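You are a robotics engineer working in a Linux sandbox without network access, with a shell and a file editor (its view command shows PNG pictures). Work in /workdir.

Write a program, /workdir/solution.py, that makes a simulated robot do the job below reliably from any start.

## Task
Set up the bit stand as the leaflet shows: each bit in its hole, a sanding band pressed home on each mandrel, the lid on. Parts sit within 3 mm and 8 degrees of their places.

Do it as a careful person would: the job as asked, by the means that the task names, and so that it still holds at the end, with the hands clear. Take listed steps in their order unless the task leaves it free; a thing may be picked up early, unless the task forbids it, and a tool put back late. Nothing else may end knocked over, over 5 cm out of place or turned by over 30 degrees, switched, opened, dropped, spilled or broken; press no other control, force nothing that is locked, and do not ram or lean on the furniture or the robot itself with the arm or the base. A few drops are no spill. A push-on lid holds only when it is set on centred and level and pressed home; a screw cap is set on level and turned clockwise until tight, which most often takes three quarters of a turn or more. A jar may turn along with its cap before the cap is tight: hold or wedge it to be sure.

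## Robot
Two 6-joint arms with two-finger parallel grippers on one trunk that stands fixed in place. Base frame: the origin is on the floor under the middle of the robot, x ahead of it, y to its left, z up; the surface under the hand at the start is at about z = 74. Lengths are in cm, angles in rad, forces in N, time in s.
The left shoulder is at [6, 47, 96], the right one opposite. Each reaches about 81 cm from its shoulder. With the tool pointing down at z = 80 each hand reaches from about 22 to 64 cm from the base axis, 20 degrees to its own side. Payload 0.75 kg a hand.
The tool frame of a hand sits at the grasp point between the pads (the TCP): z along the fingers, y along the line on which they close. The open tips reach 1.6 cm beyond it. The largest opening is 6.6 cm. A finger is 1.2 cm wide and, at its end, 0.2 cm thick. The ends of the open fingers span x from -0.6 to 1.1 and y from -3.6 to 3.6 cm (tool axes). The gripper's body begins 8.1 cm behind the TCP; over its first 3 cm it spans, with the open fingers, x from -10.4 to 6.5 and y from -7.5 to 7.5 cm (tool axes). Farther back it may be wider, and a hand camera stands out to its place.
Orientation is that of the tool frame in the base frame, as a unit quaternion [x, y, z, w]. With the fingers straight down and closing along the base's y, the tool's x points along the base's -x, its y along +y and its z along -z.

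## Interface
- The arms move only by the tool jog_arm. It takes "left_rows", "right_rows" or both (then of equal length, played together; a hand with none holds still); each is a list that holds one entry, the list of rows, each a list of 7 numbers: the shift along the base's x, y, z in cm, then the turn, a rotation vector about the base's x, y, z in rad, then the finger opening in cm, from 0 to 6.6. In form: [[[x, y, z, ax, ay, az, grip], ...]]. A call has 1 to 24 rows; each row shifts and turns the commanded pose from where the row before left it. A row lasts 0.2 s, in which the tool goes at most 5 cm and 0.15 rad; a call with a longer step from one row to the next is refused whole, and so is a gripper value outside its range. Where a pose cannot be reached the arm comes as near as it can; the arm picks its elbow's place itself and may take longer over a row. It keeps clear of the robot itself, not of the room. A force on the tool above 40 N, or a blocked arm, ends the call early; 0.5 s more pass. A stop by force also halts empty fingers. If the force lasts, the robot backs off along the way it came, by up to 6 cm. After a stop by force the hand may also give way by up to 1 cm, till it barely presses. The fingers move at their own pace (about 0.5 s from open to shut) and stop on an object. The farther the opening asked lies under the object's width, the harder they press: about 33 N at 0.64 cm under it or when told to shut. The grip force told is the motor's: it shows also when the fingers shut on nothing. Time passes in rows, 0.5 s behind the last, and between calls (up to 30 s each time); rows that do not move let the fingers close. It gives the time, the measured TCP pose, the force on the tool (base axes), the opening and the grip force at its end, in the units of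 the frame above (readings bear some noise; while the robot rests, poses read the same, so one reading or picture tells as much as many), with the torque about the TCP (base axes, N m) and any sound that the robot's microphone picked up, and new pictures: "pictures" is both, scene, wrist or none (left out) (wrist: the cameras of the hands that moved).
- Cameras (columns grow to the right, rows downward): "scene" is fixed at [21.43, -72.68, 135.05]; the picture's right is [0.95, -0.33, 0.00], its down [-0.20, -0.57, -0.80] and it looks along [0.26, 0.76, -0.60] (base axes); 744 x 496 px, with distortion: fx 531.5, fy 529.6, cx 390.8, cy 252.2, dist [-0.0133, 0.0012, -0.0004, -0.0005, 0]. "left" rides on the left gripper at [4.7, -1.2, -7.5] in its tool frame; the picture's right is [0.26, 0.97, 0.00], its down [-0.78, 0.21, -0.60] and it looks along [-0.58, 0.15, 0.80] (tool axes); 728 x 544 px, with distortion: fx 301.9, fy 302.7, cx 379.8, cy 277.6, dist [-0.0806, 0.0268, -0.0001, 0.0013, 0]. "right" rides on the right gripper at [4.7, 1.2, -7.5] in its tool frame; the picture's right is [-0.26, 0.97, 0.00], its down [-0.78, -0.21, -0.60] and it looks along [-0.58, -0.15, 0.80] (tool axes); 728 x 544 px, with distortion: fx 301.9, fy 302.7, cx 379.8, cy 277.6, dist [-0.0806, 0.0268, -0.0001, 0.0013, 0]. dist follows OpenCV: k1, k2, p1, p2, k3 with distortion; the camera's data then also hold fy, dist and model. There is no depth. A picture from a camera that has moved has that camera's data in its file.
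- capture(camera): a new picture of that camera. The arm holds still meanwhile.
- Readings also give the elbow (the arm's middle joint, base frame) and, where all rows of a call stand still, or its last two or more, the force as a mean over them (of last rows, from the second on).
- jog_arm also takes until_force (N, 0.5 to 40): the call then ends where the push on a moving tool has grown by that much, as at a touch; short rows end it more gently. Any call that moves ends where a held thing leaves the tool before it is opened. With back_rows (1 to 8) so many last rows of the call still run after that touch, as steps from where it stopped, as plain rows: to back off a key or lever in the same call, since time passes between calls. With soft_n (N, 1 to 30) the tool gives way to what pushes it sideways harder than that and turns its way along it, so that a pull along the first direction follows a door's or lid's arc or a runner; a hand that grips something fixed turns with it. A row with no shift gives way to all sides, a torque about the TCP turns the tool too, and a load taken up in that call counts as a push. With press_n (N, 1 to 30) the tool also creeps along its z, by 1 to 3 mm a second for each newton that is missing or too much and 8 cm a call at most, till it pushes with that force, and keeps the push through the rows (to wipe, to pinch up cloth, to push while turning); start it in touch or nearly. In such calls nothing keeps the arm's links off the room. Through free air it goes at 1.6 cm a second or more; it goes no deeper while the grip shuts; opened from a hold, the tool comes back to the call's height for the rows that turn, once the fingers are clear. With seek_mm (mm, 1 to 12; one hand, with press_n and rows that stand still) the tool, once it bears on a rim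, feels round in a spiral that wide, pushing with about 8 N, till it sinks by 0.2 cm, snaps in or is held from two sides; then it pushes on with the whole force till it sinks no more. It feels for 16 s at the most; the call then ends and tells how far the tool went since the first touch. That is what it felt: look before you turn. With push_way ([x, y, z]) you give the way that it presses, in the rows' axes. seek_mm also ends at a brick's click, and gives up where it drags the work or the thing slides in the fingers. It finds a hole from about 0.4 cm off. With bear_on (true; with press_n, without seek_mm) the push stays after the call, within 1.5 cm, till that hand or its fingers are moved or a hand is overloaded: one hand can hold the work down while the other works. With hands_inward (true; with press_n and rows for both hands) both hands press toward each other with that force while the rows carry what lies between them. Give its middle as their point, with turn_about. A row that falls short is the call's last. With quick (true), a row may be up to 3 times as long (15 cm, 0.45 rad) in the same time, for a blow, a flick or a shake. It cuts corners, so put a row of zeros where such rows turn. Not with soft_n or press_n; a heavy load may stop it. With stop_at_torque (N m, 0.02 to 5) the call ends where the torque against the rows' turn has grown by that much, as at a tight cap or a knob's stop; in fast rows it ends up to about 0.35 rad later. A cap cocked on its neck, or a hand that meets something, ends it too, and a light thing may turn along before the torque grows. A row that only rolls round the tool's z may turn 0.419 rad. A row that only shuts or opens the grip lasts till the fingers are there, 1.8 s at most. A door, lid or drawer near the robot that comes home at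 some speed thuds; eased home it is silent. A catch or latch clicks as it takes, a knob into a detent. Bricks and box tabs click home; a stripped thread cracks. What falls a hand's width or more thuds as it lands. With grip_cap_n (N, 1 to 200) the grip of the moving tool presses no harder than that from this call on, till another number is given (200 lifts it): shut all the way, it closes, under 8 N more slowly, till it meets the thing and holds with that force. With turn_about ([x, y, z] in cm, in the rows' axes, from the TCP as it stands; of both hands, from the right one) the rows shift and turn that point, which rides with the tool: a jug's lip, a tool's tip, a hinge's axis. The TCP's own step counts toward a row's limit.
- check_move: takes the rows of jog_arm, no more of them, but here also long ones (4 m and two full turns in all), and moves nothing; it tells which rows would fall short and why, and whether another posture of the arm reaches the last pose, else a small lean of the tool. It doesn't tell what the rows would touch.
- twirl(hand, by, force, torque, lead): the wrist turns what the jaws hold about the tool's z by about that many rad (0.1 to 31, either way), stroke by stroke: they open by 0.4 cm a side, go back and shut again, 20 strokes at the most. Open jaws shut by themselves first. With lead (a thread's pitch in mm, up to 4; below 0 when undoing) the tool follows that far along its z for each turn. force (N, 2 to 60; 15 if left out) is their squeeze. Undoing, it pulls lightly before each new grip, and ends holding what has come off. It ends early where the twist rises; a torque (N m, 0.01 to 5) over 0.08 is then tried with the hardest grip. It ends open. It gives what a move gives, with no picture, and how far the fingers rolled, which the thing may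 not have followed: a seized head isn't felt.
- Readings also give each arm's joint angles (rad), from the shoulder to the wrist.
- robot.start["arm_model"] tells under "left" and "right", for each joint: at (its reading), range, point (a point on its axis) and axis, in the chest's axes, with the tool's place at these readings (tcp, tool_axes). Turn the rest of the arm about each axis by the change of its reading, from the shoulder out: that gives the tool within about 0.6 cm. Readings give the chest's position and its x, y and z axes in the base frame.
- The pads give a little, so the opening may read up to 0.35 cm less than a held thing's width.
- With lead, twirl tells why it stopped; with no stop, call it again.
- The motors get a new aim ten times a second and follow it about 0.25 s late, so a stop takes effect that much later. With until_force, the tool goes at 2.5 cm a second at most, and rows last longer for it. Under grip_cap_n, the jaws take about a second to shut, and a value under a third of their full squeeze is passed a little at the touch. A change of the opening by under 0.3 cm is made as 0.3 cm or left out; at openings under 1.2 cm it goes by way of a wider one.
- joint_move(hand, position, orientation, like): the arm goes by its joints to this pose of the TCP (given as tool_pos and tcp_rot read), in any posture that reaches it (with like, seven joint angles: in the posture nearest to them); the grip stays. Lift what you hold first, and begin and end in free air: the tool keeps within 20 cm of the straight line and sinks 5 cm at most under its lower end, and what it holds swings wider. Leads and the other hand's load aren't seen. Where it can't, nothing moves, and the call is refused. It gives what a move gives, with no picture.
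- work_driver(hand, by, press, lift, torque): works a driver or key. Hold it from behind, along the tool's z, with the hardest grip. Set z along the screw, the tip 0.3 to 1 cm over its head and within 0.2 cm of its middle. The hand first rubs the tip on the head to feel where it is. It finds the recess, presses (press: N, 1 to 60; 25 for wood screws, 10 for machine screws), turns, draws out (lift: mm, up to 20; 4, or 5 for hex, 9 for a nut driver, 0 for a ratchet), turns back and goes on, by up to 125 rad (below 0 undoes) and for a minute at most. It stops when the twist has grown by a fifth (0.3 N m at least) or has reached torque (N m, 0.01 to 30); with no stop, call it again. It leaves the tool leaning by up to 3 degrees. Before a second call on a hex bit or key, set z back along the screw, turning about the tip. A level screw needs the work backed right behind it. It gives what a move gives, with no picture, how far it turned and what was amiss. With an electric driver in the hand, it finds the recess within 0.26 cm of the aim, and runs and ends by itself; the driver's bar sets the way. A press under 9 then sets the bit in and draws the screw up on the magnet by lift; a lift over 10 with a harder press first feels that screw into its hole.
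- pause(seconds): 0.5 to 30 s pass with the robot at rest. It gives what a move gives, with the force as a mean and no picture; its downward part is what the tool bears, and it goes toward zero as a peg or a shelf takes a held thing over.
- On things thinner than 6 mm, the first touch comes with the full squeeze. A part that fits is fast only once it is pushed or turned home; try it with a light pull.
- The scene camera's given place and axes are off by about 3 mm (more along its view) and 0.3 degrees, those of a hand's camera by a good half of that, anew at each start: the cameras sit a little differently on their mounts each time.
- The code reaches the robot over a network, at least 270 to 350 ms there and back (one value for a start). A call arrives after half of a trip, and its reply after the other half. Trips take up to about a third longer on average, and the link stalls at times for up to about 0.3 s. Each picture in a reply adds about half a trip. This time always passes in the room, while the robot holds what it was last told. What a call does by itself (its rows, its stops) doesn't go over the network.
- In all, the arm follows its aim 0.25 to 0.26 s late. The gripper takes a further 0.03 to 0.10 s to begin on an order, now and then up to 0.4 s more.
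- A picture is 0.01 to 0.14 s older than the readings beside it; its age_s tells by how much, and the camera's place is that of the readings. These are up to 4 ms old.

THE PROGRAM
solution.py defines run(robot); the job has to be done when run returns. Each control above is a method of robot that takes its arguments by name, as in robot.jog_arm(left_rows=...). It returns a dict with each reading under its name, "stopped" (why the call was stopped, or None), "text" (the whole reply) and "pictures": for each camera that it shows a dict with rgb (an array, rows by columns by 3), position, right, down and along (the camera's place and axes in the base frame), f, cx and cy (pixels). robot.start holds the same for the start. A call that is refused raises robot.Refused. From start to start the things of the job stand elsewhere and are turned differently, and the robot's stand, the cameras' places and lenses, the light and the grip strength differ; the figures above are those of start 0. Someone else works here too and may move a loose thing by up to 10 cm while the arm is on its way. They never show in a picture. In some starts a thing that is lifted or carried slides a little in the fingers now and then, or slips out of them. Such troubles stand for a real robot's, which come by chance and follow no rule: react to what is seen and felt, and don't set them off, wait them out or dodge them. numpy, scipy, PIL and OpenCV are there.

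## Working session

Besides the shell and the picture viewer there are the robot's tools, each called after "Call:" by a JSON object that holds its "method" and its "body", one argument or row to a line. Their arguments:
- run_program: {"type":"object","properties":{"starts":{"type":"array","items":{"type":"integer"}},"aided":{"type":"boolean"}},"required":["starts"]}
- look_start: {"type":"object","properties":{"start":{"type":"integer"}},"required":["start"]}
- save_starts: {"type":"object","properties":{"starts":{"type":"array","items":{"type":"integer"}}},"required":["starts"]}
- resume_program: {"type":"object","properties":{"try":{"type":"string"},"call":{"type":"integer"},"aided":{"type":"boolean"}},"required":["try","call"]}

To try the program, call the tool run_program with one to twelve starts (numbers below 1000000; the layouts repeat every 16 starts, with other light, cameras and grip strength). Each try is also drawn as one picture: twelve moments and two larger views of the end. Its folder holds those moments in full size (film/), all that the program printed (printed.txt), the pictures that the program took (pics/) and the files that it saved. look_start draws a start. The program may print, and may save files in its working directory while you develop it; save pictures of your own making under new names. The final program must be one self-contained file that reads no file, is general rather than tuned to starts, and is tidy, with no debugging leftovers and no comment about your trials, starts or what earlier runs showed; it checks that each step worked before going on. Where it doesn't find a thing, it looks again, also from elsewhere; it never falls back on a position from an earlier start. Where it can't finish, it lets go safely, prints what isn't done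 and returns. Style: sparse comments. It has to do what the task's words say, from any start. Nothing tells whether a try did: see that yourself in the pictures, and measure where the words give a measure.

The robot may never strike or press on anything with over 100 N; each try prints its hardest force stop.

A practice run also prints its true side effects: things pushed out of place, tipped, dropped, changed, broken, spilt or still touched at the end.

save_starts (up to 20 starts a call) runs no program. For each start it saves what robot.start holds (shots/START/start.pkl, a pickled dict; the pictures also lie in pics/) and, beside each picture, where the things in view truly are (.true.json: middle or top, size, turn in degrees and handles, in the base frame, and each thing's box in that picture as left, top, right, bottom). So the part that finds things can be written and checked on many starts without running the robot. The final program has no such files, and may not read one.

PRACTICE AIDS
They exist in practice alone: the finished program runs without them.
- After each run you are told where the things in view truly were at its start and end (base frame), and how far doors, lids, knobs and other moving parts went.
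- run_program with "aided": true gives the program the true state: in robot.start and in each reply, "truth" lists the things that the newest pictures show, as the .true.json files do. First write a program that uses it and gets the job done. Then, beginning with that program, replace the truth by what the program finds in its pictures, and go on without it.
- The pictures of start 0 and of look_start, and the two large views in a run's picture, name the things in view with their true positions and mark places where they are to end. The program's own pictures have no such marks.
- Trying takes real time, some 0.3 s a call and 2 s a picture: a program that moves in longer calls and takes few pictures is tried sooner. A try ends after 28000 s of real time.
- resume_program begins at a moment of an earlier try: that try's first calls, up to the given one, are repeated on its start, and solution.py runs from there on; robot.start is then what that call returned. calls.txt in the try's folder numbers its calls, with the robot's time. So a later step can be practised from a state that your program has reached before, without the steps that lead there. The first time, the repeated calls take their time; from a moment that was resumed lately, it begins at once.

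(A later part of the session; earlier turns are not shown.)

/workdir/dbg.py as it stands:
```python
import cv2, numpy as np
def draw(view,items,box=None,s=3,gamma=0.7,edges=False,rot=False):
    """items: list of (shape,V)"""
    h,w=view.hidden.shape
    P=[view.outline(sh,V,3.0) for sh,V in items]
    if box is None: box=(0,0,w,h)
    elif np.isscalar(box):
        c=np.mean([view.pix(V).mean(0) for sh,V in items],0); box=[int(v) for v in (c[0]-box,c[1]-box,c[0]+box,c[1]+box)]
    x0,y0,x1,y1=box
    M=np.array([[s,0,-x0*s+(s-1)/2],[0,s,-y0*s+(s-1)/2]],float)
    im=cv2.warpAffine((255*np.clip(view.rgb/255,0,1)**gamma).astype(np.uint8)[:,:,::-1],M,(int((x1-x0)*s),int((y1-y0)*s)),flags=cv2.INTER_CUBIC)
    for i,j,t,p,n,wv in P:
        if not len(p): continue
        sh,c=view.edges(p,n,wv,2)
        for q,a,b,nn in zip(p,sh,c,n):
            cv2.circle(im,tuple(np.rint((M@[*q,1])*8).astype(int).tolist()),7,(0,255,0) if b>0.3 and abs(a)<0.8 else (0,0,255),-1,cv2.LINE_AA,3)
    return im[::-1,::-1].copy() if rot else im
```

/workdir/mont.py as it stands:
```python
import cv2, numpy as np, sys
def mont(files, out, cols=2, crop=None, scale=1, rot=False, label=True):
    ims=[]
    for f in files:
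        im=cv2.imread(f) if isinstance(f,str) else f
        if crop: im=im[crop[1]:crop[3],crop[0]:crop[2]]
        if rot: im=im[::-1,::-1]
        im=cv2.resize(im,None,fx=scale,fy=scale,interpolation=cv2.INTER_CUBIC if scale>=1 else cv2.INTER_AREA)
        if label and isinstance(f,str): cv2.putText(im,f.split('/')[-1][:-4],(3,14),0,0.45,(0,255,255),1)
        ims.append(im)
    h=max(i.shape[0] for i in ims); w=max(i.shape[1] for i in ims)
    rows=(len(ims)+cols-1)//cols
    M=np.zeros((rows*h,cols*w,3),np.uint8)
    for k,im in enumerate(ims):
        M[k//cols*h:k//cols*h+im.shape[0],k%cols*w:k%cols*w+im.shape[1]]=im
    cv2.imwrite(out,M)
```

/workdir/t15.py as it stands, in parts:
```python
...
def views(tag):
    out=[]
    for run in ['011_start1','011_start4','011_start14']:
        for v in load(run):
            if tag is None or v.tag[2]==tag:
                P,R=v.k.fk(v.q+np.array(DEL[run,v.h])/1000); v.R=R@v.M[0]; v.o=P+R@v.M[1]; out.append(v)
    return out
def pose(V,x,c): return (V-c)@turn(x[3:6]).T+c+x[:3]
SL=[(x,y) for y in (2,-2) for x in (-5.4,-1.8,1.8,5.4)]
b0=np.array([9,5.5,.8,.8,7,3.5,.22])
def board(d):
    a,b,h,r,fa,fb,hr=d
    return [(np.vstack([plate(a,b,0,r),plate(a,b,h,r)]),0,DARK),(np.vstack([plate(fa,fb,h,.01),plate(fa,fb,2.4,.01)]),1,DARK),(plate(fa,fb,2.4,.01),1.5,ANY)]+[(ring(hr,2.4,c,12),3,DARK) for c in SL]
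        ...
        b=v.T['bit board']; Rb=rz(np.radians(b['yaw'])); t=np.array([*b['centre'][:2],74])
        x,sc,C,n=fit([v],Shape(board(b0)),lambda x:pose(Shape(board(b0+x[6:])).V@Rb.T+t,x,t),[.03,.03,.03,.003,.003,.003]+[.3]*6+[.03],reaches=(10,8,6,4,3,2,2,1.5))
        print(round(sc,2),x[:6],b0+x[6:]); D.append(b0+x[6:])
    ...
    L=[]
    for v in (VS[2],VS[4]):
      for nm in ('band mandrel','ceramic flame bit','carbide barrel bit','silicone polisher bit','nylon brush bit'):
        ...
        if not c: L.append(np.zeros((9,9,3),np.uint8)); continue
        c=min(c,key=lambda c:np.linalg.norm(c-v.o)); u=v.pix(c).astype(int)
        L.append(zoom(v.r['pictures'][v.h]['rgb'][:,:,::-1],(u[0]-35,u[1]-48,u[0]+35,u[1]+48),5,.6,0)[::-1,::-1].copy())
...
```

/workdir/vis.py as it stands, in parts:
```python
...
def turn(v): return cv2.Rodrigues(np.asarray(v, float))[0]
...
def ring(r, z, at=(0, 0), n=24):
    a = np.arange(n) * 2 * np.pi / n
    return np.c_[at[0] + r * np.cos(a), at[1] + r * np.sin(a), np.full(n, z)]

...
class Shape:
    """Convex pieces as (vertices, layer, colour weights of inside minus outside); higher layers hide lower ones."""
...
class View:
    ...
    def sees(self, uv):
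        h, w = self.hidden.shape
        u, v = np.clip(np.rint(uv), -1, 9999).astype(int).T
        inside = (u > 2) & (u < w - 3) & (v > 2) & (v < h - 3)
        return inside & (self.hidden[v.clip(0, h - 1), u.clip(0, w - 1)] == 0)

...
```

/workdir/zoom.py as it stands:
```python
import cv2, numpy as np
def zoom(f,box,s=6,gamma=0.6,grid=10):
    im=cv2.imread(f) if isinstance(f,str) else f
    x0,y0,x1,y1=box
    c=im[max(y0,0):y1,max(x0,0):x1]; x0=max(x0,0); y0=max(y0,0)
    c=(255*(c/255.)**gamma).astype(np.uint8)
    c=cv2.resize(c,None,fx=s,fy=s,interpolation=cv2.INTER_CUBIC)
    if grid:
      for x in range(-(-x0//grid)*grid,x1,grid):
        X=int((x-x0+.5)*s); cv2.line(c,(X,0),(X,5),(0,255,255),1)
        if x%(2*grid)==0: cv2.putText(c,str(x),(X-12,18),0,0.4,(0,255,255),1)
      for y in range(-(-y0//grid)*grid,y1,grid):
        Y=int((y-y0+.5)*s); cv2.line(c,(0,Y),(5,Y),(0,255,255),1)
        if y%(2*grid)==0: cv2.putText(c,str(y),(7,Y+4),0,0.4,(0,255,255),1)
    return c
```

View /workdir/v/a.png

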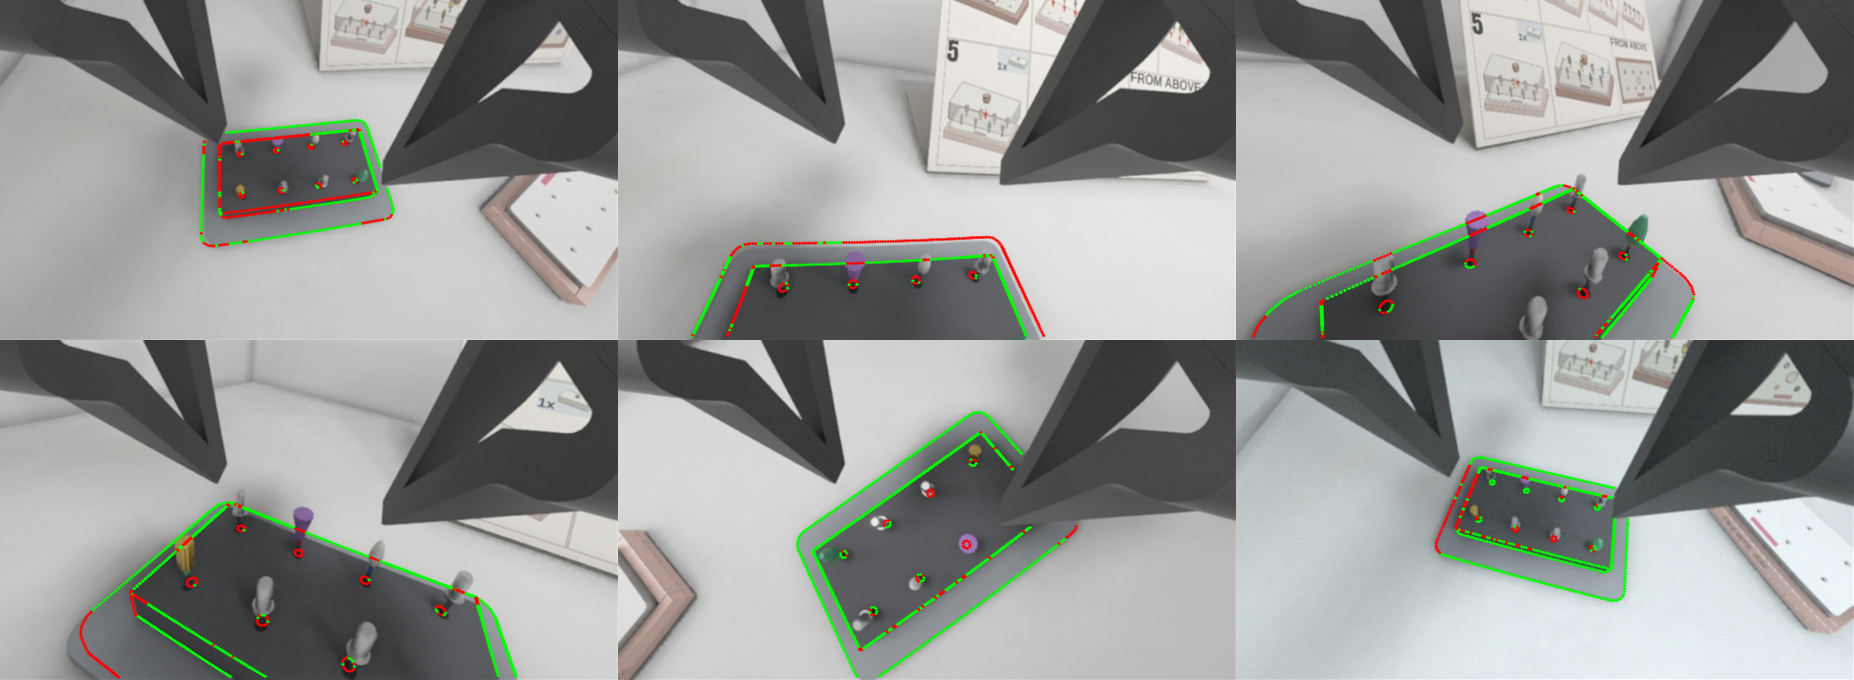

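View /workdir/v/b.png

```text
read_image /workdir/v/b.png failed: ret.returncode=1, ret.stderr=b'convert: the picture is 1750x5110 pixels; each side may be at most 4096\n'
```

```bash
cd /workdir && python - <<'E'
import re
s=open('t15.py').read()
s=s.replace("b0=np.array([9,5.5,.8,.8,7,3.5,.22])","b0=np.array([9,5.5,.8,1.0,7.2,3.4,.23])")
s=s.replace("x,sc,C,n=fit([v],Shape(board(b0)),lambda x:pose(Shape(board(b0+x[6:])).V@Rb.T+t,x,t),[.03,.03,.03,.003,.003,.003]+[.3]*6+[.03],reaches=(10,8,6,4,3,2,2,1.5))",
"S=Shape(board(b0)); x,sc,C,n=fit([v],S,lambda x:pose(S.V@Rb.T+t,x,t),[.2,.2,.2,.01,.01,.02],reaches=(14,12,10,8,6,4,3,2))\n        x,sc,C,n=fit([v],S,lambda x:pose(Shape(board(b0+x[6:])).V@Rb.T+t,x,t),[.2,.2,.2,.01,.01,.02]+[.02,.02]+[.1]*4+[.03],x=np.r_[x,np.zeros(7)],reaches=(3,2,2,1.5))")
s=s.replace("c=min(c,key=lambda c:np.linalg.norm(c-v.o)); u=v.pix(c).astype(int)","c=min(c,key=lambda c:np.linalg.norm(c-v.o)+99*(not v.sees(v.pix(c)[None]-[0,40])[0])); u=np.clip(v.pix(c).astype(int),50,490)")
s=s.replace("(VS[2],VS[4])","(VS[3],VS[8])")
open('t15.py','w').write(s)
E
python t15.py
```

```text
0.81 [-0.387 -0.029  0.073  0.001  0.002  0.016] [9.008 5.495 0.829 0.999 7.233 3.392 0.235]
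0.79 [-0.436  0.158  0.287  0.007 -0.001  0.021] [9.011 5.494 0.783 0.989 7.205 3.401 0.223]
0.82 [-0.173  0.081  0.165  0.006 -0.003  0.022] [9.002 5.492 0.775 1.013 7.181 3.378 0.258]
0.76 [-0.321  0.013 -0.006  0.003  0.004  0.019] [9.    5.492 0.816 0.951 7.218 3.408 0.269]
0.89 [-0.134 -0.008  0.099 -0.001 -0.003  0.019] [8.999 5.502 0.801 0.995 7.203 3.411 0.237]
0.84 [-0.127  0.149 -0.035  0.004  0.     0.008] [9.005 5.49  0.796 0.966 7.2   3.382 0.239]
0.75 [-0.073  0.077  0.024  0.006  0.004  0.009] [8.999 5.499 0.761 0.985 7.182 3.369 0.267]
0.69 [-0.109  0.054 -0.099  0.013 -0.004  0.014] [9.001 5.492 0.774 0.985 7.25  3.389 0.238]
0.72 [-0.056  0.095 -0.021  0.004  0.002  0.01 ] [8.995 5.5   0.776 0.962 7.218 3.389 0.267]
0.91 [-0.023  0.019  0.019 -0.001 -0.002  0.006] [9.002 5.495 0.783 1.011 7.194 3.394 0.25 ]
0.79 [ 0.101  0.288 -0.097  0.     0.002 -0.016] [9.004 5.487 0.785 0.971 7.203 3.383 0.241]
0.91 [ 0.204  0.301 -0.115  0.005  0.002 -0.015] [8.999 5.498 0.743 1.004 7.171 3.372 0.271]
0.83 [ 0.179  0.148 -0.224 -0.001 -0.001 -0.021] [9.004 5.481 0.78  0.991 7.18  3.376 0.267]
0.84 [ 0.324  0.174 -0.153  0.002  0.001 -0.013] [9.004 5.479 0.835 0.988 7.237 3.422 0.258]
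0.93 [ 0.144  0.169 -0.223 -0.004  0.004 -0.02 ] [8.999 5.498 0.771 1.001 7.188 3.395 0.261]
[9.002 5.494 0.783 0.989 7.203 3.389 0.258]
```

View /workdir/v/b.png

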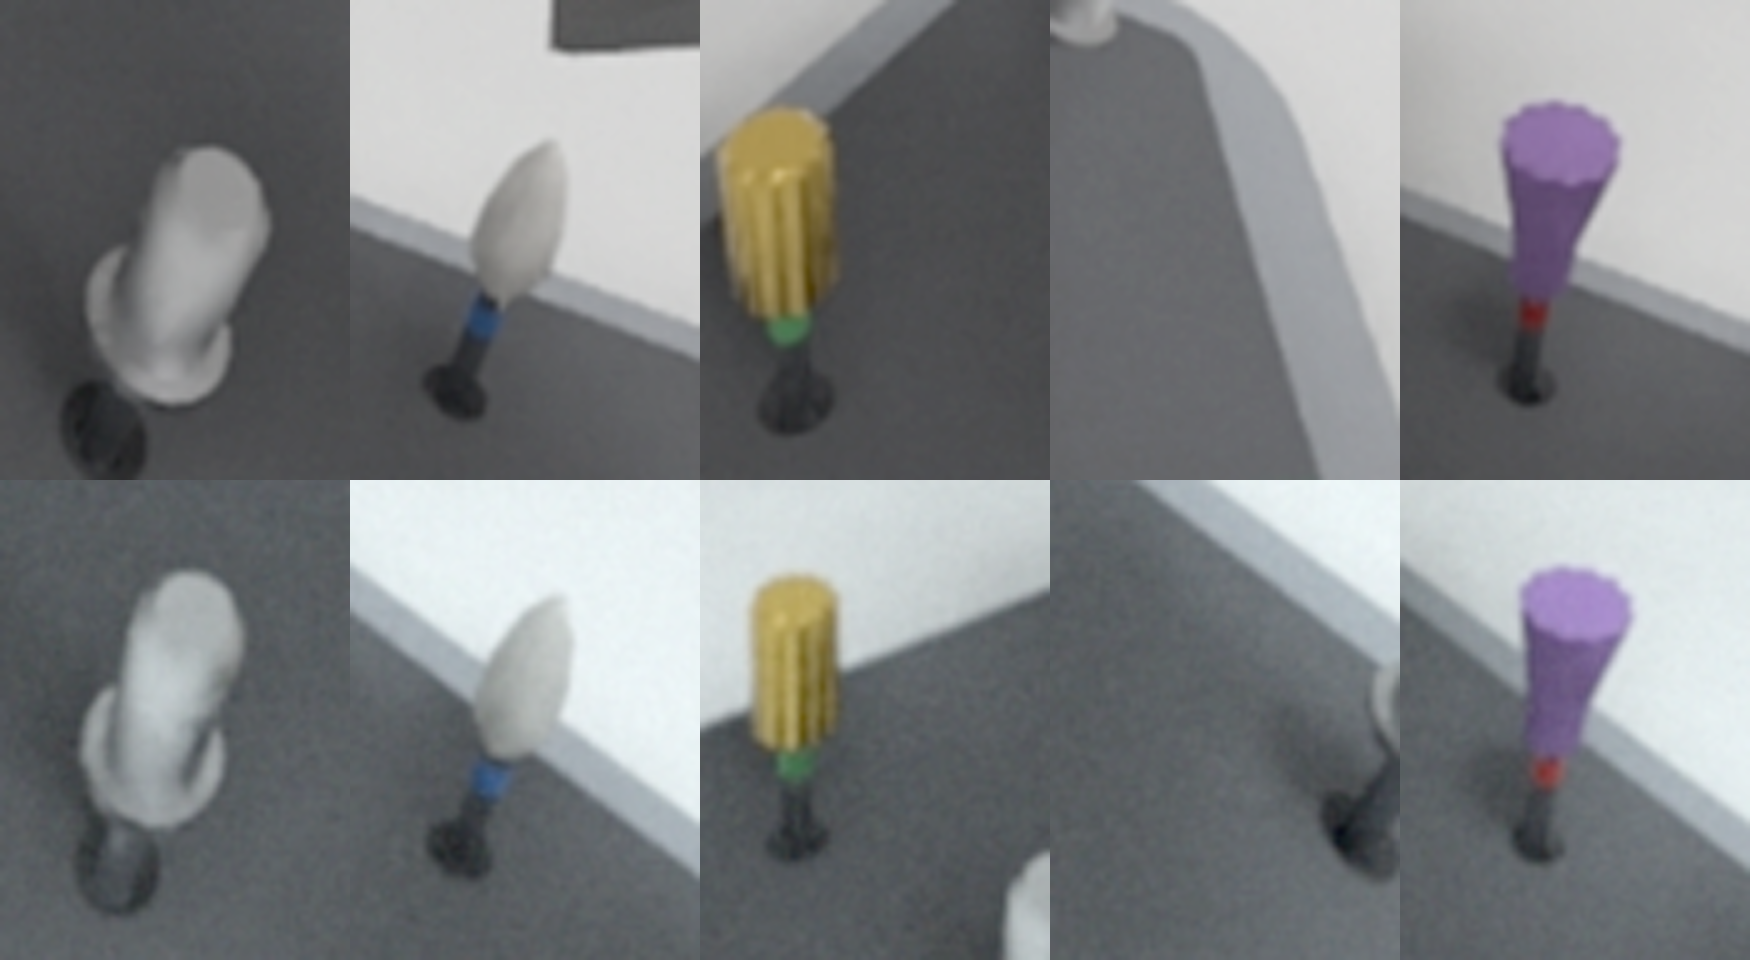

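```bash
cd /workdir && cat > t16.py <<'E'
from t15 import *
b0=np.array([9,5.5,.8,1.0,7.2,3.4,.25]); S=Shape(board(b0))
VS=views('bit board')
for v in VS:
    b=v.T['bit board']; Rb=rz(np.radians(b['yaw'])); t=np.array([*b['centre'][:2],74])
    x,sc,C,n=fit([v],S,lambda x:pose(S.V@Rb.T+t,x,t),[.2,.2,.2,.01,.01,.02],reaches=(14,12,10,8,6,4,3,2,2))
    Rb=turn(x[3:])@Rb; t=t+x[:3]; v.R=Rb.T@v.R; v.o=Rb.T@(v.o-t)
PROF={'mandrel':([(2.6,.4),(2.7,.4)],[(2.7,.3),(3.75,.3),(4,.22)]),
'flame':([(2.8,.12),(3.0,.25),(3.3,.3),(3.7,.24),(4.0,.12),(4.2,.02)],),
'carbide':([(2.8,.33),(4.05,.33),(4.1,.28)],),
'polisher':([(2.8,.3),(3.1,.45),(3.5,.4),(4.0,.22),(4.3,.08)],),
'brush':([(2.8,.2),(3.5,.33),(4.2,.5)],)}
SLOT={'mandrel':[(5.4,2),(-5.4,2),(1.8,-2),(-1.8,-2)],'flame':[(1.8,2)],'brush':[(-1.8,2)],'carbide':[(-5.4,-2)],'polisher':[(5.4,-2)]}
L=[]
for nm,prof in PROF.items():
    p0=np.vstack(prof); cut=np.cumsum([0]+[len(p) for p in prof])
    def pieces(p): return [(np.vstack([ring(r,s,n=16) for s,r in p[a:b]]),0,ANY) for a,b in zip(cut,cut[1:])]
    sh=Shape(pieces(p0)); D=[]
    for g in range(3):
      for c in SLOT[nm]:
        vs=VS[g*5+1:g*5+5]
        def place(x):
            V=Shape(pieces(p0+x[4:].reshape(-1,2))).V
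            return (V-[0,0,1.])@turn([x[2],x[3],0]).T+[c[0]+x[0],c[1]+x[1],2.0]
        sg=np.array([[.1,.05]]*len(p0)); sg[-1,0]=.03
        x,sc,C,n=fit(vs,sh,lambda x:place(np.r_[x,np.zeros(p0.size)]),[.02,.02,.03,.03],reaches=(5,4,3),step=1.5)
        x,sc,C,n=fit(vs,sh,place,np.r_[[.02,.02,.03,.03],sg.ravel()],x=np.r_[x,np.zeros(p0.size)],reaches=(3,3,2,2,1.5),step=1.5)
        D.append(p0+x[4:].reshape(-1,2)); print(nm,round(sc,2),x[:4],D[-1].ravel())
        if g==0 and c==SLOT[nm][-1]: L+=[draw(v,[(sh,place(x))],36,4,rot=True) for v in vs[1:]]
    print('=>',np.median(D,0).round(2).tolist())
mont(L,'v/a.png',6)
E
python t16.py
```

```text
mandrel 0.81 [ 0.001 -0.001  0.001  0.009] [2.6   0.4   2.73  0.415 2.701 0.283 3.793 0.296 4.006 0.234]
mandrel 0.56 [-0.001  0.002 -0.01   0.006] [2.696 0.412 2.725 0.409 2.7   0.292 3.826 0.312 4.001 0.224]
mandrel 0.87 [ 0.003 -0.001  0.007  0.008] [2.683 0.39  2.731 0.414 2.7   0.293 3.779 0.299 4.009 0.234]
mandrel 0.81 [-0.002  0.001  0.005  0.006] [2.707 0.416 2.739 0.415 2.702 0.286 3.787 0.304 4.006 0.235]
mandrel 0.84 [ 0.003  0.002 -0.003  0.013] [2.685 0.379 2.731 0.414 2.702 0.28  3.83  0.302 4.004 0.226]
mandrel 0.82 [ 0.001  0.004 -0.011 -0.011] [2.695 0.415 2.736 0.407 2.702 0.277 3.777 0.297 3.999 0.214]
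mandrel 0.83 [ 0.009  0.005 -0.006  0.008] [2.676 0.412 2.706 0.414 2.702 0.278 3.781 0.305 3.993 0.217]
mandrel 0.74 [-0.001  0.007 -0.007 -0.002] [2.62  0.38  2.713 0.416 2.701 0.309 3.711 0.274 3.993 0.216]
mandrel 0.88 [-0.    -0.     0.     0.009] [2.732 0.413 2.7   0.4   2.63  0.294 3.816 0.303 4.007 0.242]
mandrel 0.93 [ 0.002 -0.001 -0.004 -0.001] [2.69  0.384 2.726 0.409 2.7   0.298 3.825 0.303 4.007 0.229]
mandrel 0.84 [ 0.001 -0.001  0.002  0.008] [2.676 0.373 2.757 0.414 2.701 0.307 3.752 0.283 4.008 0.235]
mandrel 0.83 [ 0.005 -0.003 -0.002  0.005] [2.661 0.375 2.743 0.413 2.7   0.305 3.734 0.303 4.006 0.226]
=> [[2.68, 0.4], [2.73, 0.41], [2.7, 0.29], [3.78, 0.3], [4.01, 0.23]]
flame 0.8 [ 0.001 -0.002  0.007  0.005] [2.735 0.137 3.002 0.294 3.293 0.326 3.716 0.258 4.061 0.159 4.205 0.038]
flame 0.86 [ 0.002 -0.001 -0.005  0.007] [2.724 0.139 2.981 0.297 3.302 0.325 3.718 0.253 4.057 0.15  4.203 0.031]
flame 0.92 [ 0.001 -0.002  0.002  0.003] [2.741 0.141 2.986 0.288 3.299 0.32  3.714 0.254 4.064 0.149 4.202 0.026]
=> [[2.74, 0.14], [2.99, 0.29], [3.3, 0.33], [3.72, 0.25], [4.06, 0.15], [4.2, 0.03]]
carbide 0.79 [-0.001 -0.003  0.01  -0.001] [2.794 0.349 4.022 0.35  4.099 0.276]
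carbide 0.74 [-0.006 -0.002 -0.001 -0.01 ] [2.792 0.352 4.002 0.349 4.101 0.285]
carbide 0.89 [-0.002 -0.004  0.001 -0.001] [2.801 0.344 4.043 0.339 4.1   0.279]
=> [[2.79, 0.35], [4.02, 0.35], [4.1, 0.28]]
polisher 0.81 [-0.004 -0.008  0.034 -0.007] [2.679 0.366 3.082 0.456 3.525 0.407 4.044 0.251 4.313 0.133]
polisher 0.72 [-0.003 -0.008  0.028 -0.01 ] [2.8   0.3   2.961 0.483 3.529 0.406 4.037 0.247 4.308 0.129]
polisher 0.91 [-0.01  -0.008  0.031 -0.015] [2.671 0.345 2.948 0.479 3.557 0.417 4.053 0.261 4.32  0.165]
=> [[2.68, 0.35], [2.96, 0.48], [3.53, 0.41], [4.04, 0.25], [4.31, 0.13]]
brush 0.72 [-0.002 -0.007  0.036 -0.022] [2.68  0.199 3.5   0.33  4.224 0.493]
brush 0.89 [-0.005 -0.007  0.026 -0.022] [2.686 0.223 3.5   0.33  4.215 0.489]
brush 0.91 [-0.006 -0.007  0.03  -0.022] [2.71  0.23  3.5   0.33  4.227 0.49 ]
=> [[2.69, 0.22], [3.5, 0.33], [4.22, 0.49]]
```

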